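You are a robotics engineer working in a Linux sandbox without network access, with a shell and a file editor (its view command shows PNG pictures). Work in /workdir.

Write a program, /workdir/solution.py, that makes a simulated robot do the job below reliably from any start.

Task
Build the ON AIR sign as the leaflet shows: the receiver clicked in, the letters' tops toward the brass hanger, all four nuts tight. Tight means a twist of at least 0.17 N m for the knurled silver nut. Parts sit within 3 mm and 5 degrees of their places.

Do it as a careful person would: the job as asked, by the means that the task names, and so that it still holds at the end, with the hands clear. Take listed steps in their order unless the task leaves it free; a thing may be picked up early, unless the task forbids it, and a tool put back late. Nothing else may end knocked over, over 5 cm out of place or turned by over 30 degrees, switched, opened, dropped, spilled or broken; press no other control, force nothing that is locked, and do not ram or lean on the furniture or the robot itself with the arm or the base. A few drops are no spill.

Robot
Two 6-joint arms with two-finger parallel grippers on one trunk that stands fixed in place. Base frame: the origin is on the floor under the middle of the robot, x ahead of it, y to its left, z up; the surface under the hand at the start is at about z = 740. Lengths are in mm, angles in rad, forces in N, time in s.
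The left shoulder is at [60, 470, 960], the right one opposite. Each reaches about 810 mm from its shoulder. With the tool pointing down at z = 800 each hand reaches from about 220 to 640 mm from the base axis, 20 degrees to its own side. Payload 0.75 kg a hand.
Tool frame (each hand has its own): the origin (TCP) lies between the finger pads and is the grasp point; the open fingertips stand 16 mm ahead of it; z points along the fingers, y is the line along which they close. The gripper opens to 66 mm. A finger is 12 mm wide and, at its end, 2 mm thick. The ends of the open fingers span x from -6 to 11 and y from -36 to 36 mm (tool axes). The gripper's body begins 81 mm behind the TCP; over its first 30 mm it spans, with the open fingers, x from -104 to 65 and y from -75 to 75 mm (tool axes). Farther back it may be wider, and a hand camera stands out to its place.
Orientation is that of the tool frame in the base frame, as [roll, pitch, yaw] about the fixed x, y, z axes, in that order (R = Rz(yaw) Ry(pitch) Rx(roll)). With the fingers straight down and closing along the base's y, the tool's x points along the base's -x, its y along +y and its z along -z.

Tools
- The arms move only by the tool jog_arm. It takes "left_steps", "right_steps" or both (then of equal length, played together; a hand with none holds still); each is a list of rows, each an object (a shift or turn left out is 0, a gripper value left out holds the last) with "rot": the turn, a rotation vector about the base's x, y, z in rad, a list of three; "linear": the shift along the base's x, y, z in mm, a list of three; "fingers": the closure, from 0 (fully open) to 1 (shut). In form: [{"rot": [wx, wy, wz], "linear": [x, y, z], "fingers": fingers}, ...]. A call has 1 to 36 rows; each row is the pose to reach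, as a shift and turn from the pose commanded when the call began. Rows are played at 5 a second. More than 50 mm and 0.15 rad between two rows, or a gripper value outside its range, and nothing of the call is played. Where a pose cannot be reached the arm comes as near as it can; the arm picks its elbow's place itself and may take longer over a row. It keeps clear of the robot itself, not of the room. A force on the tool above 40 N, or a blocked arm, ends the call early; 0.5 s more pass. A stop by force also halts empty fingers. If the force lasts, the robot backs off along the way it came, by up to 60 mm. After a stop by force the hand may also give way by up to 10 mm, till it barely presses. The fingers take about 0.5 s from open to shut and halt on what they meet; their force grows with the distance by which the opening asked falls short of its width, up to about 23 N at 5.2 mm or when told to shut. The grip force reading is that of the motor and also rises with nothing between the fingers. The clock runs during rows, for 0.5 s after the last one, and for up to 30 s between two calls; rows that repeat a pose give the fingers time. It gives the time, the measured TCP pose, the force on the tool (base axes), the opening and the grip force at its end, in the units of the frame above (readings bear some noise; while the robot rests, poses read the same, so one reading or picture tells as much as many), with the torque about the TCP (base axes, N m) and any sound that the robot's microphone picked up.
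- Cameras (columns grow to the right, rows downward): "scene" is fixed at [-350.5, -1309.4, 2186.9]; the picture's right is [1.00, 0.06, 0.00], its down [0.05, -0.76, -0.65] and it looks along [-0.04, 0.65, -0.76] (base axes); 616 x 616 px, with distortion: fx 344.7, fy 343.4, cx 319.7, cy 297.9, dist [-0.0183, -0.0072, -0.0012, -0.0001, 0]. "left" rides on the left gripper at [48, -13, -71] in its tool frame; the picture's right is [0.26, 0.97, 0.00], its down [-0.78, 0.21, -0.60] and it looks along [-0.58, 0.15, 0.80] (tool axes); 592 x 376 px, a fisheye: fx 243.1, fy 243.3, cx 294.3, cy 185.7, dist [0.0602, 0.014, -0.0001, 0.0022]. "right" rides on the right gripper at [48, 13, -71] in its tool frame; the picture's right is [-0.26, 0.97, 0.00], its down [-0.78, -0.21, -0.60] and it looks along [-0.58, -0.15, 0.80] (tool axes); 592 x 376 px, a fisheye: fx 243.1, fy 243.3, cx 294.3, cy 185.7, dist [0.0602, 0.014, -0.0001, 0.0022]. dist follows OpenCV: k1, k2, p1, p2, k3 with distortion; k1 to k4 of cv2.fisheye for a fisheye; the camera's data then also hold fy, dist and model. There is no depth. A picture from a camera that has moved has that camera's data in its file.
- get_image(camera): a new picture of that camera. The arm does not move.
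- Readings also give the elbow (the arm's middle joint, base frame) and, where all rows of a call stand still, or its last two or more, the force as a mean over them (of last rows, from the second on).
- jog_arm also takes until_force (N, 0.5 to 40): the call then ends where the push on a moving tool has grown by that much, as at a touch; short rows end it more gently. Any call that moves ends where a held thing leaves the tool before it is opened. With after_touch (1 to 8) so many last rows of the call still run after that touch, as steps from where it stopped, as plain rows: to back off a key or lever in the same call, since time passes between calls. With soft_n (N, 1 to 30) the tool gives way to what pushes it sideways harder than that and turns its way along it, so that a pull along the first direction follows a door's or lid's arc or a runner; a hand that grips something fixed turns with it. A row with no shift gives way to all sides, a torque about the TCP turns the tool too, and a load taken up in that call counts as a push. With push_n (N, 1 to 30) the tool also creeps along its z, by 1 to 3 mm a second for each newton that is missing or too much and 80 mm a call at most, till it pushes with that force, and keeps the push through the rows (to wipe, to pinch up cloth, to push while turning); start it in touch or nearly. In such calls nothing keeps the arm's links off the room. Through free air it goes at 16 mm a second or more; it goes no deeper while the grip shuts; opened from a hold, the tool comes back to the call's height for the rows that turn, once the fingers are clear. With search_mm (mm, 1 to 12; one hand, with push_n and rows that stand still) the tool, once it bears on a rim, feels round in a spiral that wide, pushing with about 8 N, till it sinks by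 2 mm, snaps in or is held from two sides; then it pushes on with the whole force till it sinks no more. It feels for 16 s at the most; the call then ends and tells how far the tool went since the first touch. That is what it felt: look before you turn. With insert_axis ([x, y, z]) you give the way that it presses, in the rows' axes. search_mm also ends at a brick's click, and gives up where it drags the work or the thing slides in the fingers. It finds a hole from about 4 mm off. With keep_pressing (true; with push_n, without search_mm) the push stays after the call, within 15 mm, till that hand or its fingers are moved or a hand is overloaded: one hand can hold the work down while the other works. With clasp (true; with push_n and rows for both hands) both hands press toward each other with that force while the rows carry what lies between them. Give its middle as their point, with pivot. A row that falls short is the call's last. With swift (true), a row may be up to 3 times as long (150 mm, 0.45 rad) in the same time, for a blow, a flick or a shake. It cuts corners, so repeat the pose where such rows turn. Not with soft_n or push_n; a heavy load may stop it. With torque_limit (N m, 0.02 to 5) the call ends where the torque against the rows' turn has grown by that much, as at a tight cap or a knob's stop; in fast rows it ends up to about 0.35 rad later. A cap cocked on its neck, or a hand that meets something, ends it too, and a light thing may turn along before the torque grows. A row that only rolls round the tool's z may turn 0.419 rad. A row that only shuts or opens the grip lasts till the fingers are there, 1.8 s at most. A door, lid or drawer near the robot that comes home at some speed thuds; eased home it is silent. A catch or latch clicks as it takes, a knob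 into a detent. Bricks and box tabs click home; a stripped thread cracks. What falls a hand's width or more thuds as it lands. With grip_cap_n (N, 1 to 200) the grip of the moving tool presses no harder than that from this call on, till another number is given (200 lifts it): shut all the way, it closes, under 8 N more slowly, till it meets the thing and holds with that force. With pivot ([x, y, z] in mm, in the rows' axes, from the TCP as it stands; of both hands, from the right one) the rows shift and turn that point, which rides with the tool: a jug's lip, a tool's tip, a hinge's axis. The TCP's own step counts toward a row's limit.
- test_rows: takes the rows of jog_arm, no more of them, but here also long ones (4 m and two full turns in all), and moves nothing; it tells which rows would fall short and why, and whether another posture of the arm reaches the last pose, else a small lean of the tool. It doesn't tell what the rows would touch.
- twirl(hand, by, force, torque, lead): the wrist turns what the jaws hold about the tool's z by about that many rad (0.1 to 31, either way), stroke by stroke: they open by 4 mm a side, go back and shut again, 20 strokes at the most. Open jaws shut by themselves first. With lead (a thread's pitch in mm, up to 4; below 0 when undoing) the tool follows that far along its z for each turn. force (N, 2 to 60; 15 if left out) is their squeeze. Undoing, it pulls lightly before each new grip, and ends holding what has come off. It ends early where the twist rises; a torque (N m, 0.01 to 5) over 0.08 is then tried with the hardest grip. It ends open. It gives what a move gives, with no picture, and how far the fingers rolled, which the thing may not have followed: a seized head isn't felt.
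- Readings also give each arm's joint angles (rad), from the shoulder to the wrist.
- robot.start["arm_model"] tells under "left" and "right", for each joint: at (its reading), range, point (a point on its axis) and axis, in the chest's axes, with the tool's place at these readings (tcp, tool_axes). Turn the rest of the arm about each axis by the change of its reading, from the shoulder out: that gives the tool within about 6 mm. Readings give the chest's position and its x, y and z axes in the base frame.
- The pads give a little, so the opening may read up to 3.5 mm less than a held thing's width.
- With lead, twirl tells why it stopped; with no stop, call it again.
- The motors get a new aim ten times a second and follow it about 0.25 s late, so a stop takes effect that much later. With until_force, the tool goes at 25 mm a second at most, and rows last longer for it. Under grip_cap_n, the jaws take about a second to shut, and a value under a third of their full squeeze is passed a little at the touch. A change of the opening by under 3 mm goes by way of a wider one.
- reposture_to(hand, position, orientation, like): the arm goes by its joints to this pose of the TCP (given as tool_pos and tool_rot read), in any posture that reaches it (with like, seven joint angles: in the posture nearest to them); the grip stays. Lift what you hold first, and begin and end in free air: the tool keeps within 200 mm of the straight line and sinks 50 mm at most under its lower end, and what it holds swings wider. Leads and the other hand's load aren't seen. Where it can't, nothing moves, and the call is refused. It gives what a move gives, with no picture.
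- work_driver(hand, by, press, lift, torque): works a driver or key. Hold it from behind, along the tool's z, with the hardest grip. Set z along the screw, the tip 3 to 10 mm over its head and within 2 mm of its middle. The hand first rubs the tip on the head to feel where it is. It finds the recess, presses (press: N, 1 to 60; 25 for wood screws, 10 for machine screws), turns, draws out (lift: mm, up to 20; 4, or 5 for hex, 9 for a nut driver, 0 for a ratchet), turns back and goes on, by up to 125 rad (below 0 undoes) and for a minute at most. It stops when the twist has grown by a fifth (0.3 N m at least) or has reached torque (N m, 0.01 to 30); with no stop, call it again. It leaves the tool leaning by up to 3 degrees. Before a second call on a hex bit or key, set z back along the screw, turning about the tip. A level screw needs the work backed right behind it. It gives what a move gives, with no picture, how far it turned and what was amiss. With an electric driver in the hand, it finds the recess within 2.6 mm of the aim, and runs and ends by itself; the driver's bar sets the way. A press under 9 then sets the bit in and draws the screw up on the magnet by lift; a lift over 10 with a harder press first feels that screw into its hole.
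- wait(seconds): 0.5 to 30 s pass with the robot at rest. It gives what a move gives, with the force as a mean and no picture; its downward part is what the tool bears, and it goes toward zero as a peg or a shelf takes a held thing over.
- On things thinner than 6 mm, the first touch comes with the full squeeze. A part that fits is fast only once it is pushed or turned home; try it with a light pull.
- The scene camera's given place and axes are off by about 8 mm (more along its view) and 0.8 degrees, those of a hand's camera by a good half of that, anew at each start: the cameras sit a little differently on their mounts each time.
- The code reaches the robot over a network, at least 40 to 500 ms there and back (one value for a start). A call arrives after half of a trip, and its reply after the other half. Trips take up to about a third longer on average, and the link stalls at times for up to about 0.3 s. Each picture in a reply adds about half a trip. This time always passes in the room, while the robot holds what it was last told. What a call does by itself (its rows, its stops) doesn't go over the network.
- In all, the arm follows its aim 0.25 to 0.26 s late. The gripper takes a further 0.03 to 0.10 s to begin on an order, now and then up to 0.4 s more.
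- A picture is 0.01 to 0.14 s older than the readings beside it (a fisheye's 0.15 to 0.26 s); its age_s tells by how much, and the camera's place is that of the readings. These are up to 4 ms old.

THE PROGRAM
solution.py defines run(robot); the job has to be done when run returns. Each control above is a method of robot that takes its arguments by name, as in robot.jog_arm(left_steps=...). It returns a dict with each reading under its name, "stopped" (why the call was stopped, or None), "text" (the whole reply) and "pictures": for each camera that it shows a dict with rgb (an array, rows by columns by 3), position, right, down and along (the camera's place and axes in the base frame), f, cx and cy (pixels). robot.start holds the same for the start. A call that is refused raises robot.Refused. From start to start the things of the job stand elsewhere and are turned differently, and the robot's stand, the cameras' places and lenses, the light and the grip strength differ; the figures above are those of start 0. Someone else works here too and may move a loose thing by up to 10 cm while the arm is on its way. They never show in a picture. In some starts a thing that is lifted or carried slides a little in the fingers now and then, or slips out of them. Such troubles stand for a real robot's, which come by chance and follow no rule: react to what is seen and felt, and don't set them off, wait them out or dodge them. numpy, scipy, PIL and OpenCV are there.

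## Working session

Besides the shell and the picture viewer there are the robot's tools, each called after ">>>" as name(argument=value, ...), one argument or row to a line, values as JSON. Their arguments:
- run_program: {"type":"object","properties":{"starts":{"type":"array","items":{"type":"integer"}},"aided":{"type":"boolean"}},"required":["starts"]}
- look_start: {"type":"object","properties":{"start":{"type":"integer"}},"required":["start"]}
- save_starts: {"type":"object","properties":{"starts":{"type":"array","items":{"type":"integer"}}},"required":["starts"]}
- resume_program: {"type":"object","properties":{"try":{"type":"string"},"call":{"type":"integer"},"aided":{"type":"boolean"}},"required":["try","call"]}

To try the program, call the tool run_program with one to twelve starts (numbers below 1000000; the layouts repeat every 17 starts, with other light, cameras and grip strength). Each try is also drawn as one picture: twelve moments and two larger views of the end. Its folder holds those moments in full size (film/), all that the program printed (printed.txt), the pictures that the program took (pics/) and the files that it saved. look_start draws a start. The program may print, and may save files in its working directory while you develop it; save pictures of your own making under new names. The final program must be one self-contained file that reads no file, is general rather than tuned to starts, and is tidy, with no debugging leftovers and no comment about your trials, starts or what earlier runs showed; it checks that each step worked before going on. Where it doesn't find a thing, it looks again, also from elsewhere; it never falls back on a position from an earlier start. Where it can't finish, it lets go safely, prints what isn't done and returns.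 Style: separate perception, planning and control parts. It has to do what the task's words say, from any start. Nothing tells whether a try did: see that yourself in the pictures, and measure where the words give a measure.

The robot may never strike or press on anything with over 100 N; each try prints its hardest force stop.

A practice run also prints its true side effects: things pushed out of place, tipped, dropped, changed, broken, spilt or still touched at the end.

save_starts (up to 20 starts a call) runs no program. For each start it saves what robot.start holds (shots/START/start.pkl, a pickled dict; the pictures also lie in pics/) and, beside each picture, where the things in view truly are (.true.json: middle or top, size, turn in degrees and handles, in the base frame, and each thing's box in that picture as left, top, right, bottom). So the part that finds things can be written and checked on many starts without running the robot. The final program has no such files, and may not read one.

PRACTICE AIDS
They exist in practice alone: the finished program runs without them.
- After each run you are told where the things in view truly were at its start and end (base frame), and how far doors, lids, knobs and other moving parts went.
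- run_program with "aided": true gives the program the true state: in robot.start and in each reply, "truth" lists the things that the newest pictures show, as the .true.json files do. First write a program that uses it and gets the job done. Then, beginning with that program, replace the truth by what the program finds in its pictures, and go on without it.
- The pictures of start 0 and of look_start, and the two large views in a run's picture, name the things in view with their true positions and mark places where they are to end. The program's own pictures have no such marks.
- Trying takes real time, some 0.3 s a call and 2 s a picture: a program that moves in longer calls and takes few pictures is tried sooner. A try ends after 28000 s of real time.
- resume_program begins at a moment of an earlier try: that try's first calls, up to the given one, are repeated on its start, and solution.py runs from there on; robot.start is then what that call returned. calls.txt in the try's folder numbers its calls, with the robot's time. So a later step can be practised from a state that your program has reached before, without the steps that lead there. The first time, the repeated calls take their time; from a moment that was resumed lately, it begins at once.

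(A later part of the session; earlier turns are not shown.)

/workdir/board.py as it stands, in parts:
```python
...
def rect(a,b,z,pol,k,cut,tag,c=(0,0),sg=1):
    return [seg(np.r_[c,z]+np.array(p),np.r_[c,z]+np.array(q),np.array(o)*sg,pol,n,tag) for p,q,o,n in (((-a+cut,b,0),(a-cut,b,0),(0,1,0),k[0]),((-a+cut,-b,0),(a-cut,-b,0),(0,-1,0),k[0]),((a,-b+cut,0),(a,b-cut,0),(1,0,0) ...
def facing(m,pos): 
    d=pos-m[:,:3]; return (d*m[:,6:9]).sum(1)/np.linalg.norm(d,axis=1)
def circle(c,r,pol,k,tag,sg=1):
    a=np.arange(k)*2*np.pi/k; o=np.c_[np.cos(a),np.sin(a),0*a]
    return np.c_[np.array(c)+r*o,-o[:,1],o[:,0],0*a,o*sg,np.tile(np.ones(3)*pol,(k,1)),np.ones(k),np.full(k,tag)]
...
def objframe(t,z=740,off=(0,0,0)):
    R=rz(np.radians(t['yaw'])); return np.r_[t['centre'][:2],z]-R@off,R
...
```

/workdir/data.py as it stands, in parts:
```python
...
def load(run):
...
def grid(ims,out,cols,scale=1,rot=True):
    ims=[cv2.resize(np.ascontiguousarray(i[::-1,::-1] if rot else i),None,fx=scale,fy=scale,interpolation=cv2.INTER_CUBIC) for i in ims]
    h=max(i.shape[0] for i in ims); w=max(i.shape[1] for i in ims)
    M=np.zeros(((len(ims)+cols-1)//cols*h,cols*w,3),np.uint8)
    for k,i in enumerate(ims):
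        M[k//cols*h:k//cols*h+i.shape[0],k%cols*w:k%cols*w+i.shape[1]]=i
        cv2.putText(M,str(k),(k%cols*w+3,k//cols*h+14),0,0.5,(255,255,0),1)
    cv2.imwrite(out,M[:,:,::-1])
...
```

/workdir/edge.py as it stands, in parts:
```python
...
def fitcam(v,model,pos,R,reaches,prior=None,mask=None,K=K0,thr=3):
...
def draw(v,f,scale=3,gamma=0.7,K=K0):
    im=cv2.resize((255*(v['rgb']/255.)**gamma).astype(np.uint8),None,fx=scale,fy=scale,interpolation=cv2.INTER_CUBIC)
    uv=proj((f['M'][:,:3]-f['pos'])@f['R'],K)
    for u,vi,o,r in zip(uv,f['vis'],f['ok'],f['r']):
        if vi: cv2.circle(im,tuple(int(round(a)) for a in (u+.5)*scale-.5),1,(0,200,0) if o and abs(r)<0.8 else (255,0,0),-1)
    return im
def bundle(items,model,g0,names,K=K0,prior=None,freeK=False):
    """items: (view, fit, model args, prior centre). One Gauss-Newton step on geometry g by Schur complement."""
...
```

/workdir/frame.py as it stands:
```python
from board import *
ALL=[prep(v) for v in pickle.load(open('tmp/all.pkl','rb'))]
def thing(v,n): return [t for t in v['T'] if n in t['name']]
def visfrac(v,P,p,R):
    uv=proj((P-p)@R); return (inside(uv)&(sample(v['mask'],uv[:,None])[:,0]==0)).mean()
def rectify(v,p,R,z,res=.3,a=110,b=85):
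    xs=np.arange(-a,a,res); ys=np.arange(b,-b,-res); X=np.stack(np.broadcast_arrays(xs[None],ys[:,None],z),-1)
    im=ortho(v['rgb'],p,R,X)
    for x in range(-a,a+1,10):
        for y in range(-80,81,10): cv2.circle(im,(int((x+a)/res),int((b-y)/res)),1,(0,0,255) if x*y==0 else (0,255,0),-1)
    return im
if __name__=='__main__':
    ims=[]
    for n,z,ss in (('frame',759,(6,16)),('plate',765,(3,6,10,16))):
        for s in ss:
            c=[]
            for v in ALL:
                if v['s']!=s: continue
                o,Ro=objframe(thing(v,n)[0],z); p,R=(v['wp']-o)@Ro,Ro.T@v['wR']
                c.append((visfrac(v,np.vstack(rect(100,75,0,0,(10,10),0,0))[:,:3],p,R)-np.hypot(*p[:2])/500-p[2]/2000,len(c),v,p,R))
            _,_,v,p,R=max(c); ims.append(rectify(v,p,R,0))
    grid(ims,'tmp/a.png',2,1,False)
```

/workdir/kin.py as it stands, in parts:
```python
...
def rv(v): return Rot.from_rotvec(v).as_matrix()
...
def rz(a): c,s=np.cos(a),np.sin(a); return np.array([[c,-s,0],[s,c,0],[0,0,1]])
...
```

View /workdir/start0/pics/000_scene.png

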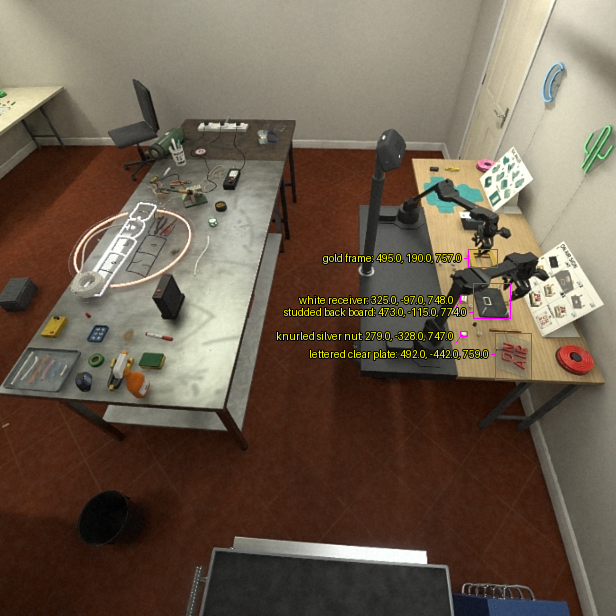

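View /workdir/tmp/a.png

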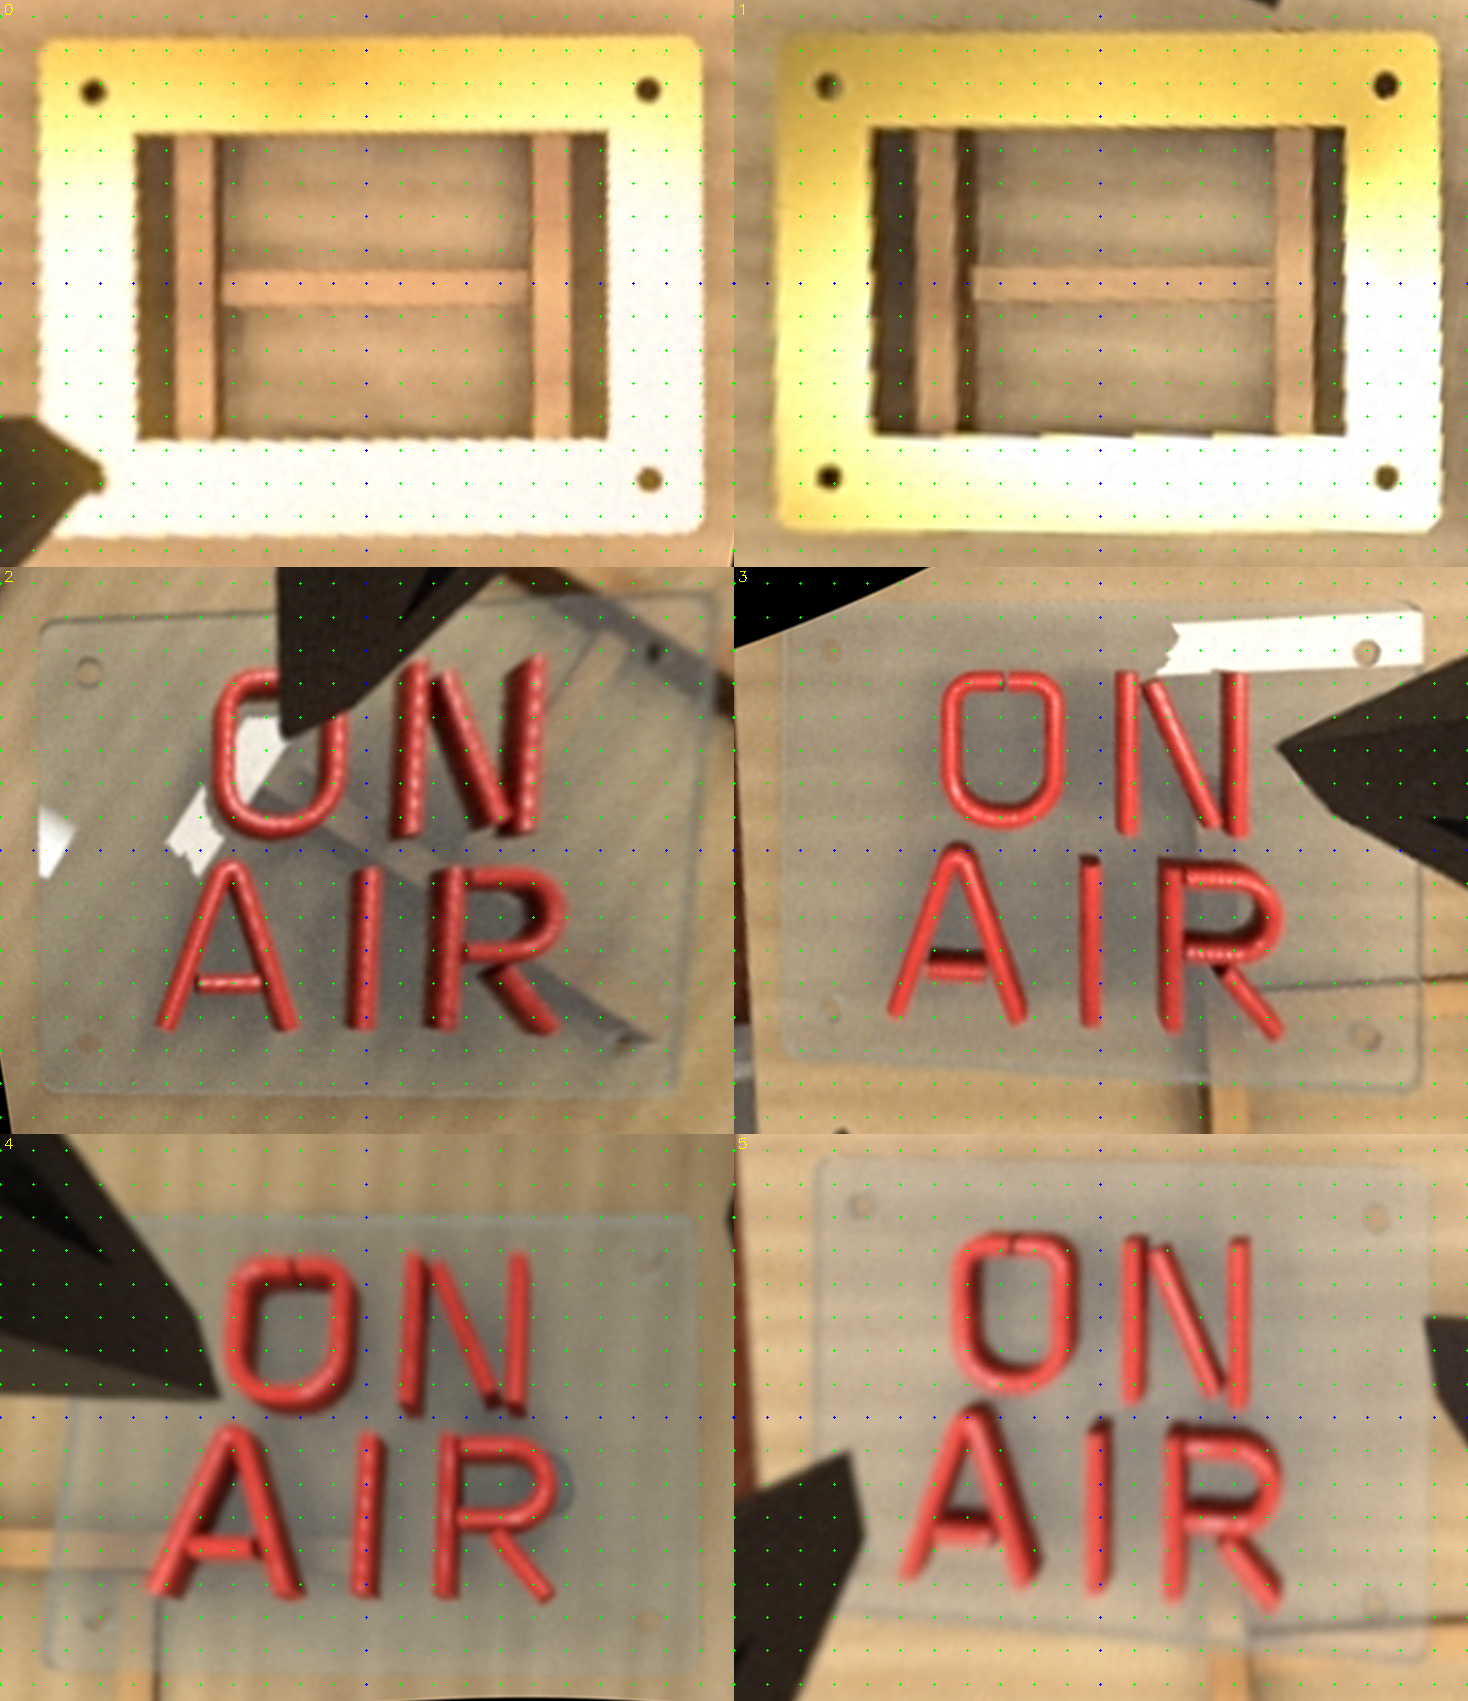

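```bash
cd /workdir; ls shots/0 shots/0/pics; cat shots/0/pics/*scene*.true.json | head -c 5000; cat an2.py; ls runs
```

```text
shots/0:
pics
start.pkl

shots/0/pics:
000_left.json
000_left.png
000_left.true.json
000_right.json
000_right.png
000_right.true.json
000_scene.json
000_scene.png
000_scene.true.json
{"time_s": 0.0, "things": [{"name": "studded back board", "centre": [473.0, -115.0, 774.0], "size": [200.0, 174.0, 69.0], "yaw": -91.0, "tilt": 0, "foot_top_z": [740.0, 809.0], "box": [473, 283, 510, 318]}, {"name": "gold frame", "centre": [495.0, 190.0, 757.0], "size": [200.0, 150.0, 5.0], "yaw": -90.0, "tilt": 0, "foot_top_z": [754.0, 759.0], "box": [468, 249, 497, 267]}, {"name": "lettered clear plate", "centre": [492.0, -442.0, 759.0], "size": [200.0, 150.0, 17.0], "yaw": 72.0, "tilt": 5, "foot_top_z": [740.0, 779.0], "box": [495, 333, 531, 379]}, {"name": "long silver spacer", "centre": [314.0, 126.0, 752.0], "size": [19.0, 18.0, 25.0], "yaw": -136.0, "tilt": 0, "foot_top_z": [740.0, 765.0]}, {"name": "short black spacer", "centre": [292.0, 72.0, 747.0], "size": [19.0, 18.0, 14.0], "yaw": -123.0, "tilt": 0, "foot_top_z": [740.0, 754.0]}, {"name": "long silver spacer", "centre": [347.0, -156.0, 752.0], "size": [19.0, 18.0, 25.0], "yaw": 145.0, "tilt": 0, "foot_top_z": [740.0, 765.0]}, {"name": "short black spacer", "centre": [349.0, -264.0, 747.0], "size": [19.0, 18.0, 14.0], "yaw": -14.0, "tilt": 0, "foot_top_z": [740.0, 754.0]}, {"name": "long silver spacer", "centre": [241.0, 162.0, 752.0], "size": [19.0, 18.0, 25.0], "yaw": -100.0, "tilt": 0, "foot_top_z": [740.0, 765.0]}, {"name": "short black spacer", "centre": [444.0, 48.0, 747.0], "size": [19.0, 18.0, 14.0], "yaw": -152.0, "tilt": 0, "foot_top_z": [740.0, 754.0]}, {"name": "long silver spacer", "centre":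 [354.0, -330.0, 752.0], "size": [19.0, 18.0, 25.0], "yaw": -100.0, "tilt": 0, "foot_top_z": [740.0, 765.0]}, {"name": "short black spacer", "centre": [272.0, -436.0, 747.0], "size": [19.0, 18.0, 14.0], "yaw": -129.0, "tilt": 0, "foot_top_z": [740.0, 754.0]}, {"name": "white receiver", "centre": [325.0, -97.0, 748.0], "size": [44.0, 24.0, 17.0], "yaw": -106.0, "tilt": 0, "foot_top_z": [740.0, 757.0], "box": [460, 295, 467, 303]}, {"name": "knurled silver nut", "centre": [318.0, 170.0, 747.0], "size": [25.0, 25.0, 14.0], "yaw": -9.0, "tilt": 0, "foot_top_z": [740.0, 754.0]}, {"name": "knurled silver nut", "centre": [279.0, -328.0, 747.0], "size": [25.0, 25.0, 14.0], "yaw": 93.0, "tilt": 0, "foot_top_z": [740.0, 754.0], "box": [460, 331, 467, 336]}, {"name": "knurled silver nut", "centre": [606.0, 32.0, 747.0], "size": [25.0, 25.0, 14.0], "yaw": 114.0, "tilt": 0, "foot_top_z": [740.0, 754.0]}, {"name": "knurled silver nut", "centre": [250.0, -200.0, 747.0], "size": [25.0, 25.0, 14.0], "yaw": 160.0, "tilt": 0, "foot_top_z": [740.0, 754.0]}]}from board import *
from scipy.optimize import least_squares
V=pickle.load(open('tmp/bv2.pkl','rb'))
def gtorque(A,q):
    p,R,J=A.fk(q,True); w=p-A.L3*R[:,2]; e=A.base+rz(A.s*q[0])@ry(q[1])@[60,0,300]
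    Jv,ax=J[:3].T,J[3:].T; t=np.zeros(6)
    for m,c,n in ((.9,(A.base+e)/2,2),(.8,(e+w)/2,3),(.9,(w+p)/2,6)):
        t[:n]+=(Jv+np.cross(ax,c-p))[:n,2]*-9.81*m/1000
    return t
def model(mode,x,A,v):
    q=v['q'].copy(); tp,tR=v['tp'],v['tR']; p,R,J=A.fk(q,True); d=np.zeros(6)
    if 'J' in mode: d+=J@x[:6]
    if 'G' in mode: d+=J@(gtorque(A,q)*x[6:12]/[1,5,3,1,1,1])
    if 'B' in mode: d+=np.r_[x[12:15]*100,x[15:18]]
    if 'T' in mode: d+=np.r_[R@x[18:21]*100,R@x[21:24]]
    if 'H' in mode: Rh=rz(A.s*q[0]); d+=np.r_[Rh@x[24:27]*100,Rh@x[27:30]]
    return tp+d[:3],rv(d[3:])@tR
for mode in ('J','B','H','JG','JGT','JB','JGB','JGBTH'):
  print(mode); allr=[]
  for s in (3,6,10,16):
    W=[v for v in V if v['s']==s]; st=pickle.load(open(f'runs/003_start{s}/log.pkl','rb'))[0]; o,Ro=objframe(st['truth'][0],off=(0,12,0))
    def f(x,raw=False):
        oo=o+np.r_[x[0:2],0]; RR=rz(x[2])@Ro; r=[]; rr=[]
        for v in W:
            k=v['h']=='left'; p,R=model(mode,x[3+30*k:33+30*k],Arm(v['h']),v)
            cp,cR=oo+RR@v['f']['pos'],RR@v['f']['R']; Rt=cR@v['mR'].T; pt=cp-Rt@v['mp']
            e=np.r_[pt-p,np.degrees(lg(Rt@R.T))]; rr.append(e); r+=list(e/[.7,.7,.7,.15,.15,.15])
        return np.array(rr) if raw else np.r_[r,x[:3]/[.3,.3,.005],x[3:]/.04]
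    x=np.zeros(63)
    for i in range(2):
        r=f(x); Jx=np.array([(f(x+e*1e-5)-r)/1e-5 for e in np.eye(63)]).T; x-=np.linalg.lstsq(Jx,r,rcond=None)[0]
    allr.append(f(x,True))
    if mode in('JG','J'): print(s,np.degrees(x[3:15]),np.degrees(x[33:45]))
  print('  rms',np.sqrt((np.vstack(allr)**2).mean(0)))
002_start0
003_start10
003_start16
003_start3
003_start6
004_start10
004_start6
```

```bash
cd /workdir; cat e2.py; cat > lay.py <<'E'
import pickle,numpy as np,cv2,json
from kin import *
ims=[]
for s in range(17):
    T=json.load(open(f'shots/{s}/pics/000_scene.true.json'))['things']
    for h in ('left','right'):
        for t in json.load(open(f'shots/{s}/pics/000_{h}.true.json'))['things']:
            if not any(u['name']==t['name'] and np.hypot(*np.subtract(u['centre'],t['centre'])[:2])<3 for u in T): T.append(t)
    k=.4; im=np.full((int(600*k),int(1200*k),3),235,np.uint8); P=lambda p:(int((600-p[1])*k),int((760-p[0])*k))
    for y in (470,-470): cv2.circle(im,P((60,y)),int(580*k),(180,180,180),1)
    cv2.line(im,P((200,600)),P((200,-600)),(150,150,150),1)
    for t in T:
        c=np.array(t['centre'][:2]); n=t['name']; R=rz(np.radians(t['yaw']))[:2,:2]
        if 'spacer' in n or 'nut' in n: cv2.circle(im,P(c),int(t['size'][0]*k/2+.5),(255,0,0) if 'long' in n else (0,0,0) if 'short' in n else (0,160,0),-1)
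        else:
            a,b=t['size'][0]/2,t['size'][1]/2
            cv2.polylines(im,[np.array([P(c+R@[x*a,y*b]) for x,y in((-1,-1),(1,-1),(1,1),(-1,1))])],True,(0,0,0) if 'board' in n else (0,160,220) if 'frame' in n else (0,0,255) if 'plate' in n else (255,0,255),1)
            if 'board' in n or 'plate' in n: cv2.line(im,P(c),P(c+R@[0,b]),(0,0,0),1)
        if 'board' in n:
            o=c-R@[0,12]; d=lambda p:min(np.hypot(p[0]-60,p[1]-y) for y in(470,-470))
            print(s,len(T),o.round(),t['yaw'],'socket',round(d(o+R@[0,-18])),'studs',sorted(round(d(o+R@[x*84,y*59])) for x in(-1,1) for y in(-1,1)),'far parts',sorted(round(d(u['centre'])) for u in T[3:])[-3:],[ (round(np.hypot(u['centre'][0]-60,u['centre'][1]+470)),u['tilt']) for u in T if 'plate' in u['name']])
    cv2.putText(im,str(s),(4,16),0,.6,(0,0,0),2); cv2.rectangle(im,(0,0),(479,239),(0,0,0),1); ims.append(im)
ims.append(ims[0]*0)
cv2.imwrite('tmp/lay.png',np.vstack([np.hstack(ims[i:i+3]) for i in range(0,18,3)]))
E
python lay.py; python -c "
from data import *
st,W=load('003_start16'); grid([w['rgb'] for w in W[::4]][:12],'tmp/a.png',3,0.85)"
```

```text
def run(robot):
    x=X(robot); rng=np.random.default_rng(1)
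    T={t['name']:t for t in robot.start['truth']}
    B=np.array(T['studded back board']['centre'][:2]); F=np.array(T['gold frame']['centre'][:2]); P=np.array(T['lettered clear plate']['centre'][:2])
    park={'left':[330,430,980],'right':[330,-430,980]}
    try:
        for h in park: x.go(h,park[h],down())
        for h,targets in (('right',[B]*12+[P]*4),('left',[B]*9+[F]*8)):
            A=Arm(h)
            x.go(h,[400,park[h][1]*0.4,900],down(0,-0.3,0))
            for f in (0,0.3,0.6,0.75,0.88,1.0):
                x.rel(h,[0,0,0],f=f,hold=3); x.pic(h)
            x.rel(h,[0,0,0],f=0,hold=2)
            views=[]
            for c in targets:
                for k in range(5000):
                    yaw=rng.uniform(-1.7,1.7); R=down(yaw,rng.uniform(0,0.6),rng.uniform(-np.pi,np.pi))
                    d=R@np.array([-np.sin(a:=rng.uniform(0.2,0.5)),rng.uniform(-.15,.15),np.cos(a)])
                    cam=np.r_[c,745]-d*rng.uniform(190,330); p=cam-R@[48,0,-71]
                    q=A.ika(p,R)
                    if q is None or p[2]<860 or p[0]>560 or p[0]<250 or q[2]<0.6 or q[4]<0.4 or q[4]>2.0 or abs(q[5])>2.6 or abs(q[3])>1.2: continue
                    if (p+R@[-104,0,-81])[0]>610 or (p+R@[0,0,-200])[0]>600: continue
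                    views.append((yaw,p,R)); break
            views.sort(key=lambda v:v[0])
            for yaw,p,R in views:
                x.go(h,p,R,hold=3); x.pic(h)
            x.go(h,park[h],down())
    finally: x.save()
0 16 [ 461. -115.] -91.0 socket 523 studs [436, 532, 558, 636] far parts [461, 571, 700] [(433, 5)]
1 16 [518. -18.] 130.0 socket 661 studs [583, 585, 592, 701] far parts [501, 501, 504] [(412, 6)]
2 16 [425. -80.] -90.0 socket 522 studs [433, 523, 557, 630] far parts [494, 499, 786] [(494, 7)]
3 16 [469.  31.] 85.0 socket 613 studs [500, 544, 596, 618] far parts [639, 682, 687] [(429, 7)]
4 16 [542.   8.] -5.0 socket 665 studs [565, 580, 696, 703] far parts [518, 521, 551] [(464, 6)]
5 16 [463.  48.] -98.0 socket 570 studs [486, 554, 587, 620] far parts [461, 522, 606] [(498, 7)]
6 16 [406. -43.] -83.0 socket 536 studs [449, 518, 543, 578] far parts [509, 569, 666] [(379, 6)]
7 16 [477. 210.] 179.0 socket 483 studs [389, 460, 542, 594] far parts [543, 594, 656] [(579, 0)]
8 16 [532. -62.] -167.0 socket 633 studs [522, 584, 677, 707] far parts [548, 636, 690] [(419, 0)]
9 16 [467.  31.] -178.0 socket 585 studs [499, 546, 617, 664] far parts [616, 702, 719] [(465, 0)]
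10 16 [421.  73.] -84.0 socket 526 studs [434, 513, 550, 633] far parts [678, 681, 766] [(394, 8)]
11 16 [439. -49.] -90.0 socket 555 studs [465, 540, 553, 617] far parts [504, 655, 765] [(433, 0)]
12 15 [495.  37.] -179.0 socket 601 studs [513, 568, 638, 687] far parts [590, 599, 683] [(477, 5)]
13 15 [416. -35.] -89.0 socket 550 studs [460, 515, 545, 590] far parts [498, 526, 652] [(487, 7)]
14 16 [407.  22.] -89.0 socket 556 studs [464, 499, 544, 577] far parts [560, 618, 669] [(393, 7)]
15 16 [549. -91.] -2.0 socket 607 studs [516, 600, 653, 721] far parts [560, 584, 671] [(261, 8)]
16 16 [494.  72.] 89.0 socket 603 studs [490, 586, 592, 671] far parts [568, 636, 680] [(415, 6)]
```

View /workdir/tmp/lay.png

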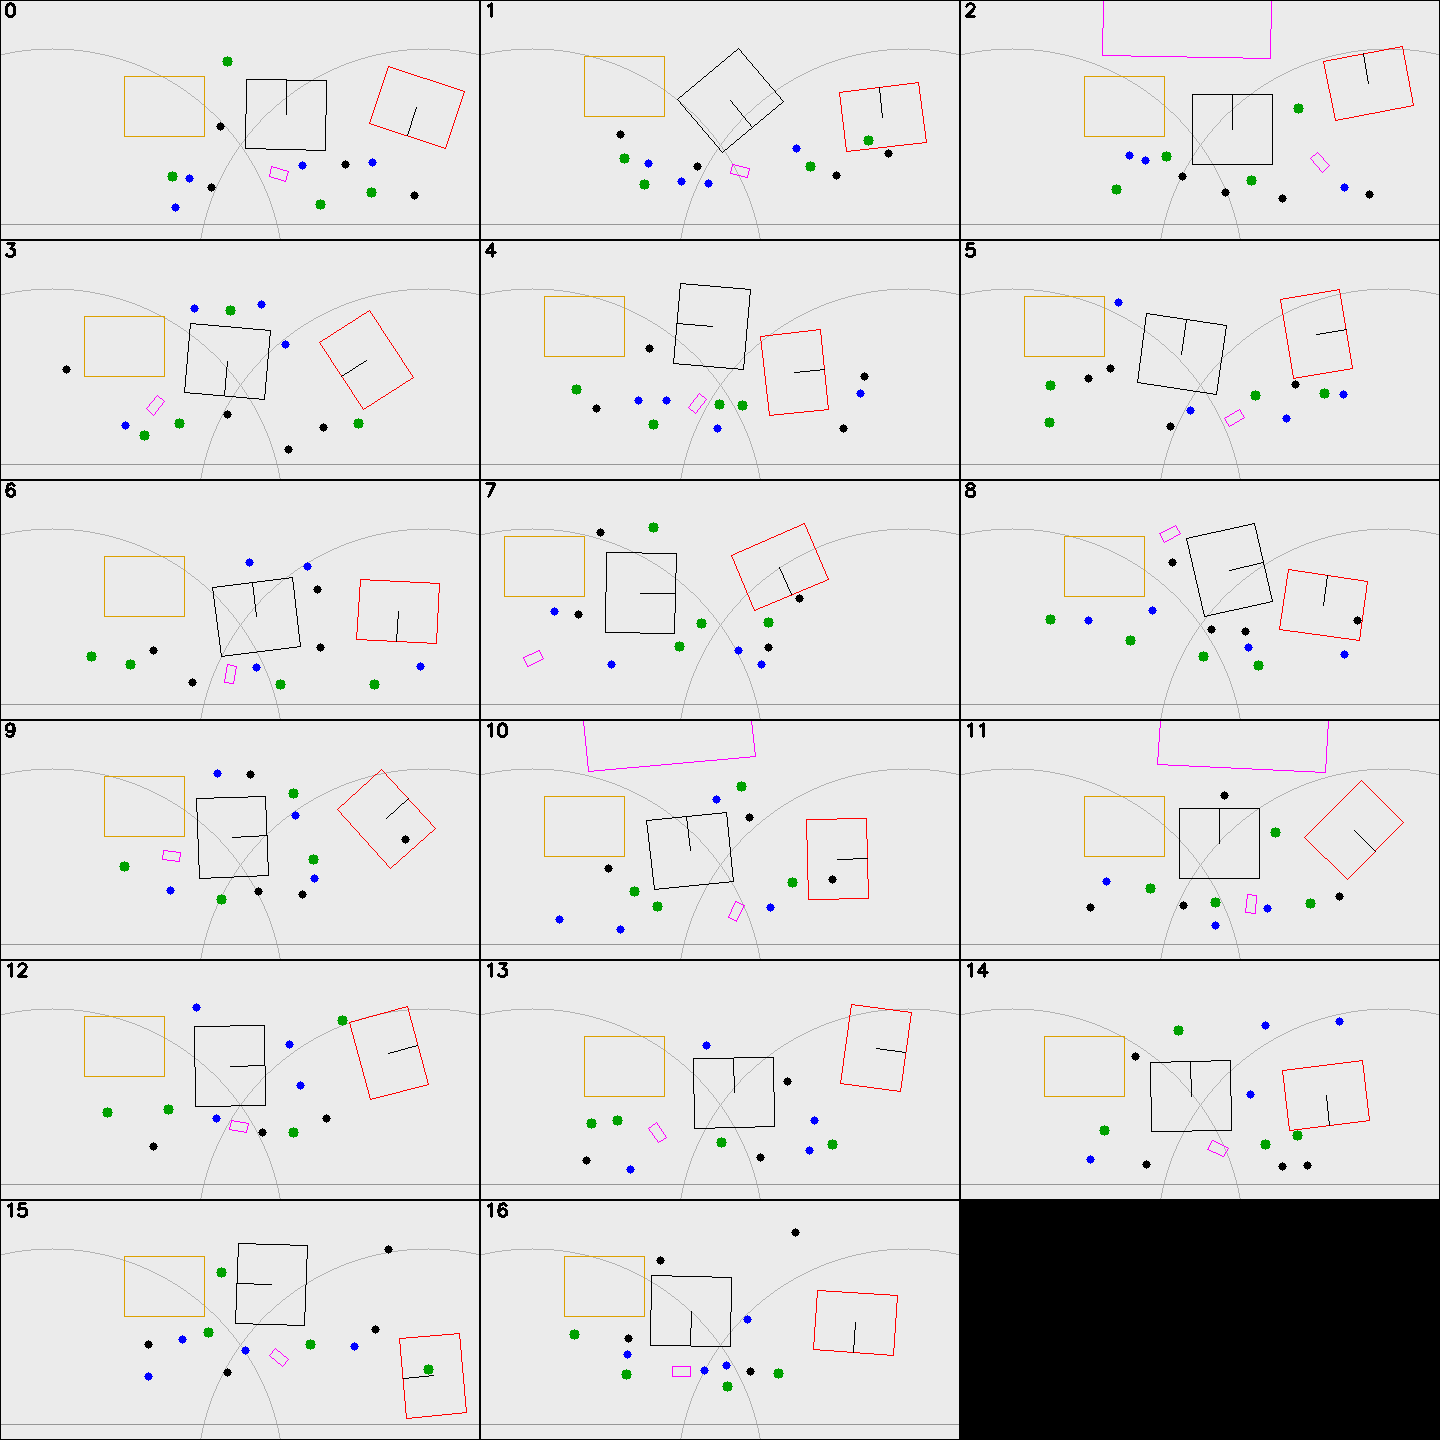

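View /workdir/tmp/a.png

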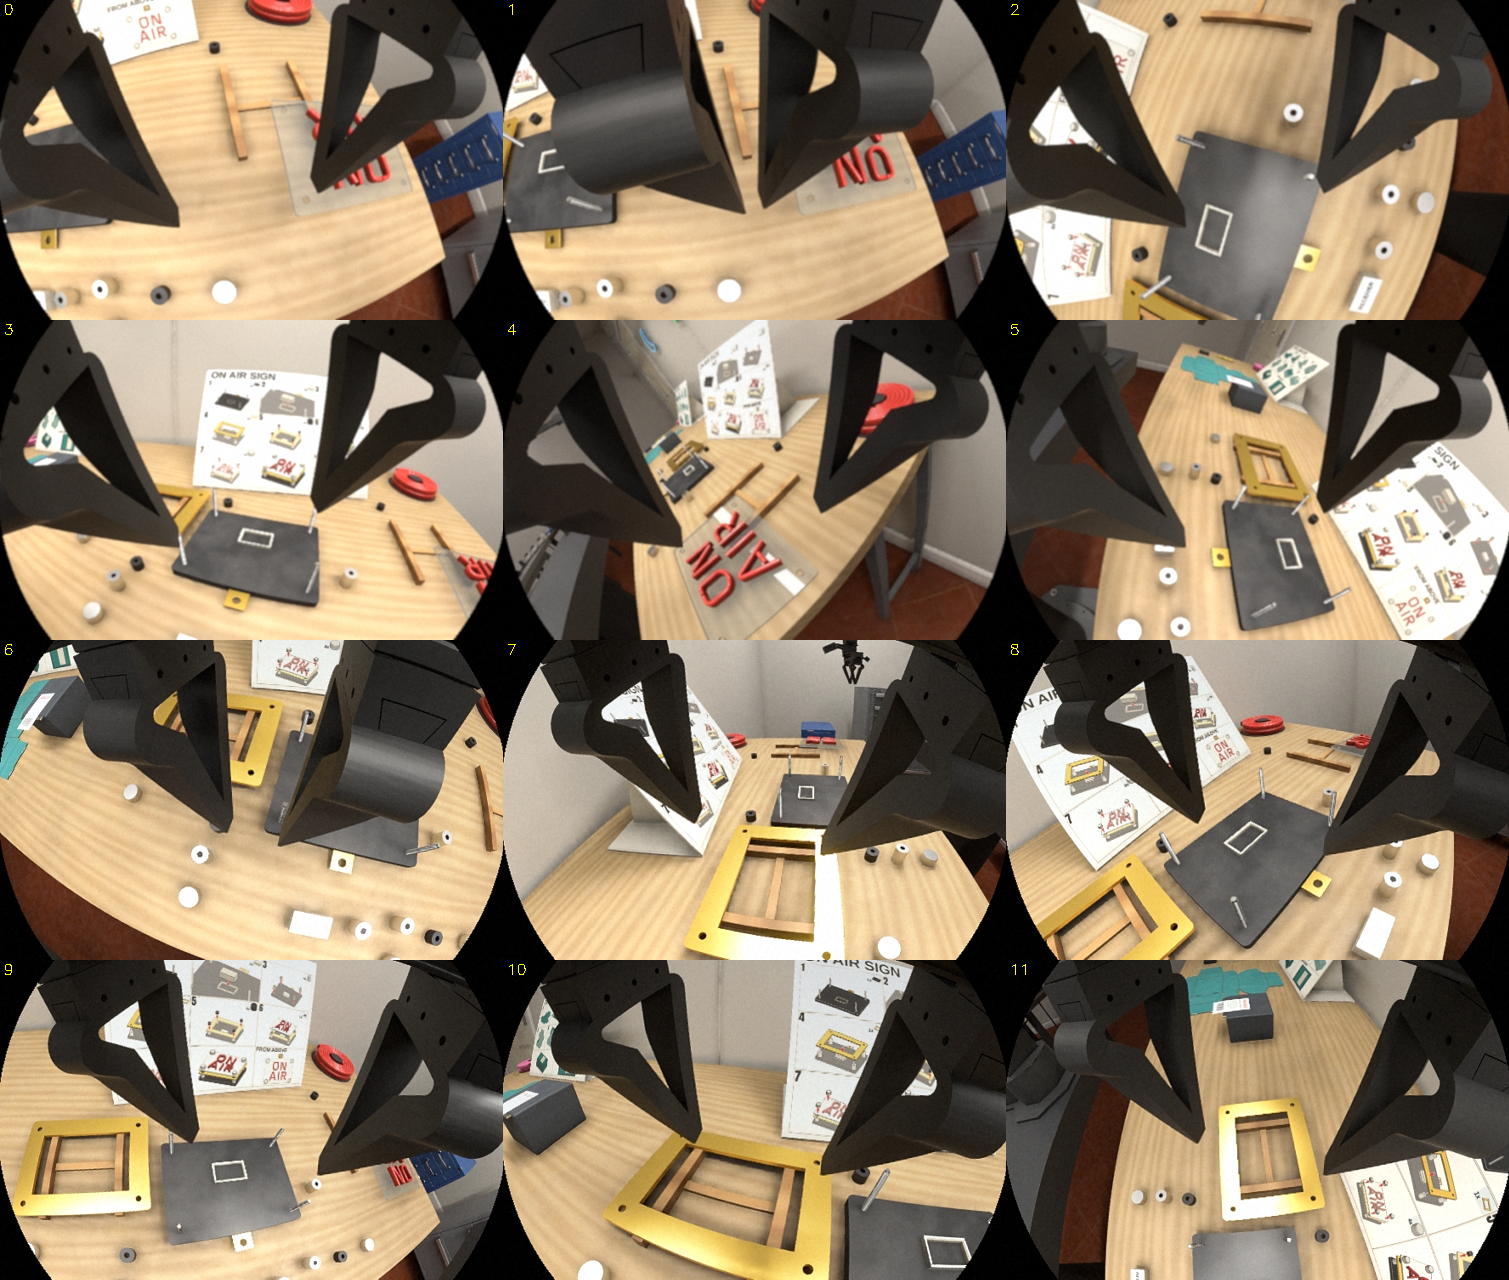

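```bash
cd /workdir; cat board2.py; python -c "import torch" ; python -c "import sklearn"; python -c "import numba"; python - <<'E'
import json
for s in (1,7,8,9,10,11,14,15,2):
    T=json.load(open(f'shots/{s}/pics/000_scene.true.json'))['things']
    P=[t for t in T if 'plate' in t['name']][0]
    print(s,P['centre'],P['tilt'],P['foot_top_z'],[(t['name'],t['centre'],t['size'],t['tilt'],t['foot_top_z']) for t in T if t is not P and (abs(t['centre'][0]-P['centre'][0])<120 and abs(t['centre'][1]-P['centre'][1])<120 or t['size'][0]>300)])
E
cat > ba2.py <<'E'
from frame import *
GF=dict(a=100,b=75,wa=70.5,wb=46,t=5,hr=3.5,sa=84,sb=59)
def fmodel(g,pos):
    out=[]
    for a,b,sg,k,cut in ((g['a'],g['b'],1,(36,28),9),(g['wa'],g['wb'],-1,(28,18),3)):
        for m in rect(a,b,0,0,k,cut,0,sg=sg): m[:,12]=facing(m,pos)<0.02; out.append(m)
        for m in rect(a,b,-g['t'],0,k,cut,1,sg=sg): m[:,12]=facing(m,pos)>0.3; m[:,8]=-1; out.append(m)
    for x in (-1,1):
        for y in (-1,1): out.append(circle([x*g['sa'],y*g['sb'],0],g['hr'],-1/3,14,2,-1))
    return np.vstack(out)
if __name__=='__main__':
  V=[]
  for v in ALL:
    o,Ro=objframe(thing(v,'frame')[0],759); p,R=(v['wp']-o)@Ro,Ro.T@v['wR']
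    if visfrac(v,fmodel(GF,p)[:,:3],p,R)>.6 and np.linalg.norm(p)<330 and v['gap']>60:
        f=fitcam(v,lambda pos:fmodel(GF,pos),p,R,[8,5,3,2],[3]*3+[.02]*3,v['mask'])
        if f['good']>.6*f['vis'].sum(): v['f']=f; v['pc']=(p,R); V.append(v)
  print(len(V)); names=['a','b','wa','wb','t','hr','sb']
  for it in range(5):
    for v in V: v['f']=fitcam(v,lambda pos:fmodel(GF,pos),v['f']['pos'],v['f']['R'],[2,2],[3]*3+[.02]*3,v['mask'])
    x,sd=bundle([(v,v['f'],(),v['pc']) for v in V],fmodel,GF,names,prior=[3]*3+[.02]*3)
    for k,d in zip(names,x): GF[k]+=d
    print({k:round(float(GF[k]),2) for k in names},np.mean([v['f']['good']/v['f']['vis'].sum() for v in V]))
  grid([draw(v,v['f'],2) for v in V[::len(V)//4][:4]],'tmp/a.png',2,.62)
E
python ba2.py
```

```text
from board import *
V=pickle.load(open('tmp/bv.pkl','rb'))
GB.update(cy=-18,oz=18,tr=2.2,t=12,sh=69,ox=25.6,oy=15.6,ix=22.8,iy=12.8)
K=K0.copy()
for it in range(7):
    items=[]
    for v in V:
        v['f']=f=fitcam(v,lambda pos:board(GB,pos),v['f']['pos'],v['f']['R'],[4,2] if it<3 else [2,2],None,v['mask'],K); items.append((v,f,(),(f['pos'],f['R'])))
    names=['b','t','sa','sb','sh','sr','ox','oy','ix','iy','oz','cx','cy']
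    x,sd=bundle(items,board,GB,names,K)
    for k,d in zip(names,x): GB[k]+=1.3*d
    if it%3==0: print({k:round(float(GB[k]),2) for k in names},np.mean([v['f']['good']/v['f']['vis'].sum() for v in V]).round(2))
print(sd)
pickle.dump(V,open('tmp/bv2.pkl','wb'))
grid([draw(v,v['f'],2) for v in V[5:70:18]],'tmp/a.png',2,0.7,False)
1 [467.0, -407.0, 759.0] 6 [740.0, 778.0] [('short black spacer', [377.0, -421.0, 747.0], [19.0, 18.0, 14.0], 0, [740.0, 754.0]), ('knurled silver nut', [408.0, -370.0, 747.0], [25.0, 25.0, 14.0], 0, [740.0, 754.0])]
7 [542.0, -149.0, 762.0] 0 [754.0, 771.0] [('short black spacer', [464.0, -199.0, 747.0], [19.0, 18.0, 14.0], 0, [740.0, 754.0])]
8 [447.0, -309.0, 762.0] 0 [754.0, 771.0] [('short black spacer', [408.0, -393.0, 747.0], [19.0, 18.0, 14.0], 0, [740.0, 754.0])]
9 [513.0, -366.0, 762.0] 0 [754.0, 771.0] [('short black spacer', [462.0, -414.0, 747.0], [19.0, 18.0, 14.0], 0, [740.0, 754.0])]
10 [412.0, -294.0, 760.0] 8 [740.0, 781.0] [('short black spacer', [361.0, -280.0, 747.0], [19.0, 18.0, 14.0], 4, [740.0, 755.0]), ('knurled silver nut', [355.0, -181.0, 747.0], [25.0, 25.0, 14.0], 0, [740.0, 754.0]), ('studio sign leaflet', [746.0, 129.0, 873.0], [420.0, 193.0, 265.0], 0, [740.0, 1005.0])]
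11 [485.0, -386.0, 762.0] 0 [754.0, 771.0] [('studio sign leaflet', [735.0, -109.0, 873.0], [420.0, 193.0, 265.0], 0, [740.0, 1005.0])]
14 [421.0, -315.0, 762.0] 7 [740.0, 784.0] [('knurled silver nut', [322.0, -243.0, 747.0], [25.0, 25.0, 14.0], 0, [740.0, 754.0])]
15 [321.0, -483.0, 761.0] 8 [737.0, 786.0] [('knurled silver nut', [336.0, -471.0, 747.0], [25.0, 25.0, 14.0], 0, [740.0, 754.0])]
2 [552.0, -422.0, 761.0] 7 [740.0, 782.0] [('studio sign leaflet', [713.0, 32.0, 873.0], [420.0, 193.0, 265.0], 0, [740.0, 1005.0])]
33
{'a': 100.03, 'b': 75.03, 'wa': 71.37, 'wb': 46.41, 't': 5.03, 'hr': 3.46, 'sb': 58.98} 0.8188777293001569
{'a': 100.04, 'b': 75.03, 'wa': 71.59, 'wb': 46.56, 't': 4.92, 'hr': 3.45, 'sb': 58.96} 0.8795378872462685
{'a': 100.04, 'b': 75.03, 'wa': 71.69, 'wb': 46.62, 't': 4.84, 'hr': 3.46, 'sb': 58.94} 0.8861275061246222
{'a': 100.05, 'b': 75.02, 'wa': 71.74, 'wb': 46.65, 't': 4.79, 'hr': 3.47, 'sb': 58.93} 0.8885750488988023
{'a': 100.05, 'b': 75.01, 'wa': 71.76, 'wb': 46.66, 't': 4.76, 'hr': 3.48, 'sb': 58.92} 0.8906272045723728Traceback (most recent call last):
  File "<string>", line 1, in <module>
    import torch
ModuleNotFoundError: No module named 'torch'
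Traceback (most recent call last):
  File "<string>", line 1, in <module>
    import sklearn
ModuleNotFoundError: No module named 'sklearn'
Traceback (most recent call last):
  File "<string>", line 1, in <module>
    import numba
ModuleNotFoundError: No module named 'numba'
```

```bash
cd /workdir; cat > ba3.py <<'E'
from frame import *
from scipy.interpolate import CubicSpline
# straight strokes (x0,y0,x1,y1) and arcs (cx,cy,r,a0,a1)
S=dict(Ol=[-42.5,23,-42.5,42],Or=[-10,23,-10,42],Ot=[-35,50.5,-17,50.5],N1=[11,5,11,53],N2=[43.5,5,43.5,53],Nd=[19,49,36,9],A1=[-58.5,-52,-42,-8],A2=[-21,-52,-37,-8],Ab=[-48,-37,-31,-37],
   I=[0,-52,0,-5],R1=[23,-52,23,-5],Rt=[29,-8,42,-8],Rm=[29,-31,42,-31],Rl=[40,-37,53,-52])
C=dict(Ob=[-26.2,24,16,200,340],Rb=[43,-19.5,11.5,-80,80])
G=dict(r=3.1,zc=9,zb=0,a=100,b=75,hr=3.6)
for k,s in S.items(): G[k+'0']=0.;G[k+'1']=0.
for k in C: G[k+'x']=0.;G[k+'y']=0.;G[k+'r']=0.
def lines(g):
    P=[];T=[]
    for k,s in S.items():
        a,b=np.array(s[:2],float),np.array(s[2:],float); L=np.linalg.norm(b-a); t=(b-a)/L; n=np.array([t[1],-t[0]]); u=(np.arange(int(L/2.5))+.5)/int(L/2.5)
        a=a+n*g[k+'0']; b=b+n*g[k+'1']; P.append(a+u[:,None]*(b-a)); T.append(np.tile(t,(len(u),1)))
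    for k,(x,y,r,a0,a1) in C.items():
        a=np.radians(np.linspace(a0,a1,14)); P.append(np.c_[x+g[k+'x']+(r+g[k+'r'])*np.cos(a),y+g[k+'y']+(r+g[k+'r'])*np.sin(a)]); T.append(np.c_[-np.sin(a),np.cos(a)])
    return np.vstack(P),np.vstack(T)
RED=np.array([-.55,.45,.3])
def pmodel(g,pos,full=True):
    P,T=lines(g); out=[]; N=len(P)
    for s in (-1,1):
        n=s*np.c_[T[:,1],-T[:,0]]; u=((pos[:2]-P)*n).sum(1); h=pos[2]-g['zc']; L=np.hypot(u,h); a=np.arctan2(h,u)-np.arccos(g['r']/L)
        near=u>g['r']; X=np.c_[P+n*np.where(near,g['r'],g['r']*np.cos(a))[:,None],np.where(near,g['zb'],g['zc']+g['r']*np.sin(a))]
        O=np.c_[n*np.cos(a)[:,None],np.sin(a)]
        out.append(np.c_[X,T,np.zeros(N),O,np.tile(RED,(N,1)),np.ones(N),np.zeros(N)])
    if full:
        for m in rect(g['a'],g['b'],0,0,(36,28),9,0): m[:,12]=facing(m,pos)<0.02; out.append(m)
        for m in rect(g['a'],g['b'],-5,0,(36,28),9,1): m[:,12]=facing(m,pos)>0.3; m[:,8]=-1; out.append(m)
        for x in (-1,1):
            for y in (-1,1): m=circle([x*84,y*59,0],g['hr'],0,20,2,-1); out.append(m)
    return np.vstack(out)
if __name__=='__main__':
  V=[]
  for v in ALL:
    if v['gap']<60: continue
    t=thing(v,'plate')[0]; o,Ro=objframe(t,t['centre'][2]-3.5); p,R=(v['wp']-o)@Ro,Ro.T@v['wR']
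    if visfrac(v,pmodel(G,p,0)[:,:3],p,R)>.6 and np.linalg.norm(p)<330:
        c=[]
        for a in range(0,360,60):
            Q=rv(np.radians(t['tilt'])*np.array([np.cos(a*np.pi/180),np.sin(a*np.pi/180),0]))
            c.append(fitcam(v,lambda pos:pmodel(G,pos,0),Q@p,Q@R,[7,5,3,2],[30]*3+[.1]*3,v['mask']))
        f=max(c,key=lambda f:f['good']); print(v['s'],p.round(),f['good'],f['vis'].sum())
        if f['good']>.45*f['vis'].sum(): v['f']=f; V.append(v)
  print(len(V))
  for it in range(14):
    names=[k for k in G if k not in('a','b')] if it>2 else [k for k in G if k not in ('a','b','hr')]
    mod=lambda g,pos:pmodel(g,pos,True)
    for v in V: v['f']=fitcam(v,lambda pos:mod(G,pos),v['f']['pos'],v['f']['R'],[4,2] if it<6 else [2,2],None,v['mask'],thr=2)
    x,sd=bundle([(v,v['f'],(),(v['f']['pos'],v['f']['R'])) for v in V],mod,G,names)
    for k,d in zip(names,x): G[k]+=np.clip(1.3*d,-1,1)
  print({k:round(float(G[k]),2) for k in names},np.mean([v['f']['good']/v['f']['vis'].sum() for v in V]),sd)
  pickle.dump((G,V),open('tmp/pv.pkl','wb'))
  ims=[]
  for v in sorted(V,key=lambda v:-v['f']['good'])[:4]:
    f=v['f']; im=rectify(v,f['pos'],f['R'],G['zc'])
    for x,y in lines(G)[0]: cv2.circle(im,(int((x+110)/.3),int((85-y)/.3)),1,(255,255,255),-1)
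    ims.append(im)
  grid(ims,'tmp/a.png',2,1,False)
E
python ba3.py
```

```text
3 [ 82.  56. 290.] 280 398
3 [104. 102. 287.] 272 398
3 [101.  69. 183.] 261 397
3 [-93. -55. 203.] 215 383
6 [140.  80. 166.] 257 377
6 [-40.  70. 229.] 251 398
6 [-121.   -4.  170.] 196 398
6 [-28.  31. 284.] 303 398
10 [  28. -132.  221.] 158 276
10 [ 72. -62. 222.] 228 397
10 [ 70.  14. 248.] 289 353
10 [159. -32. 240.] 274 398
10 [145.  22. 267.] 301 398
16 [ 66.   9. 205.] 275 398
16 [ 47. 106. 234.] 257 398
16 [-211.  -51.  192.] 210 398
16 [-102.  -47.  200.] 206 398
17
{'r': 2.75, 'zc': 10.1, 'zb': 2.49, 'hr': 3.96, 'Ol0': -0.32, 'Ol1': -0.29, 'Or0': -0.74, 'Or1': -0.86, 'Ot0': 0.35, 'Ot1': 0.44, 'N10': 0.1, 'N11': 0.19, 'N20': -0.34, 'N21': -0.31, 'Nd0': 0.35, 'Nd1': 0.37, 'A10': -1.12, 'A11': -2.27, 'A20': -1.13, 'A21': -0.28, 'Ab0': 1.86, 'Ab1': 1.8, 'I0': -0.03, 'I1': 0.1, 'R10': 0.95, 'R11': 1.06, 'Rt0': -0.1, 'Rt1': -0.11, 'Rm0': -0.94, 'Rm1': -1.35, 'Rl0': -0.51, 'Rl1': -0.18, 'Obx': -0.66, 'Oby': 0.79, 'Obr': 0.66, 'Rbx': -0.96, 'Rby': 0.59, 'Rbr': -0.8} 0.8283656523232166 [0.01 0.05 0.06 0.03 0.07 0.07 0.07 0.08 0.07 0.06 0.05 0.06 0.05 0.05 0.05 0.05 0.05 0.05 0.05 0.05 0.08 0.08 0.05 0.05 0.05 0.05 0.07 0.07 0.08 0.08 0.07 0.07 0.05 0.1  0.08 0.08 0.04 0.05]
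```

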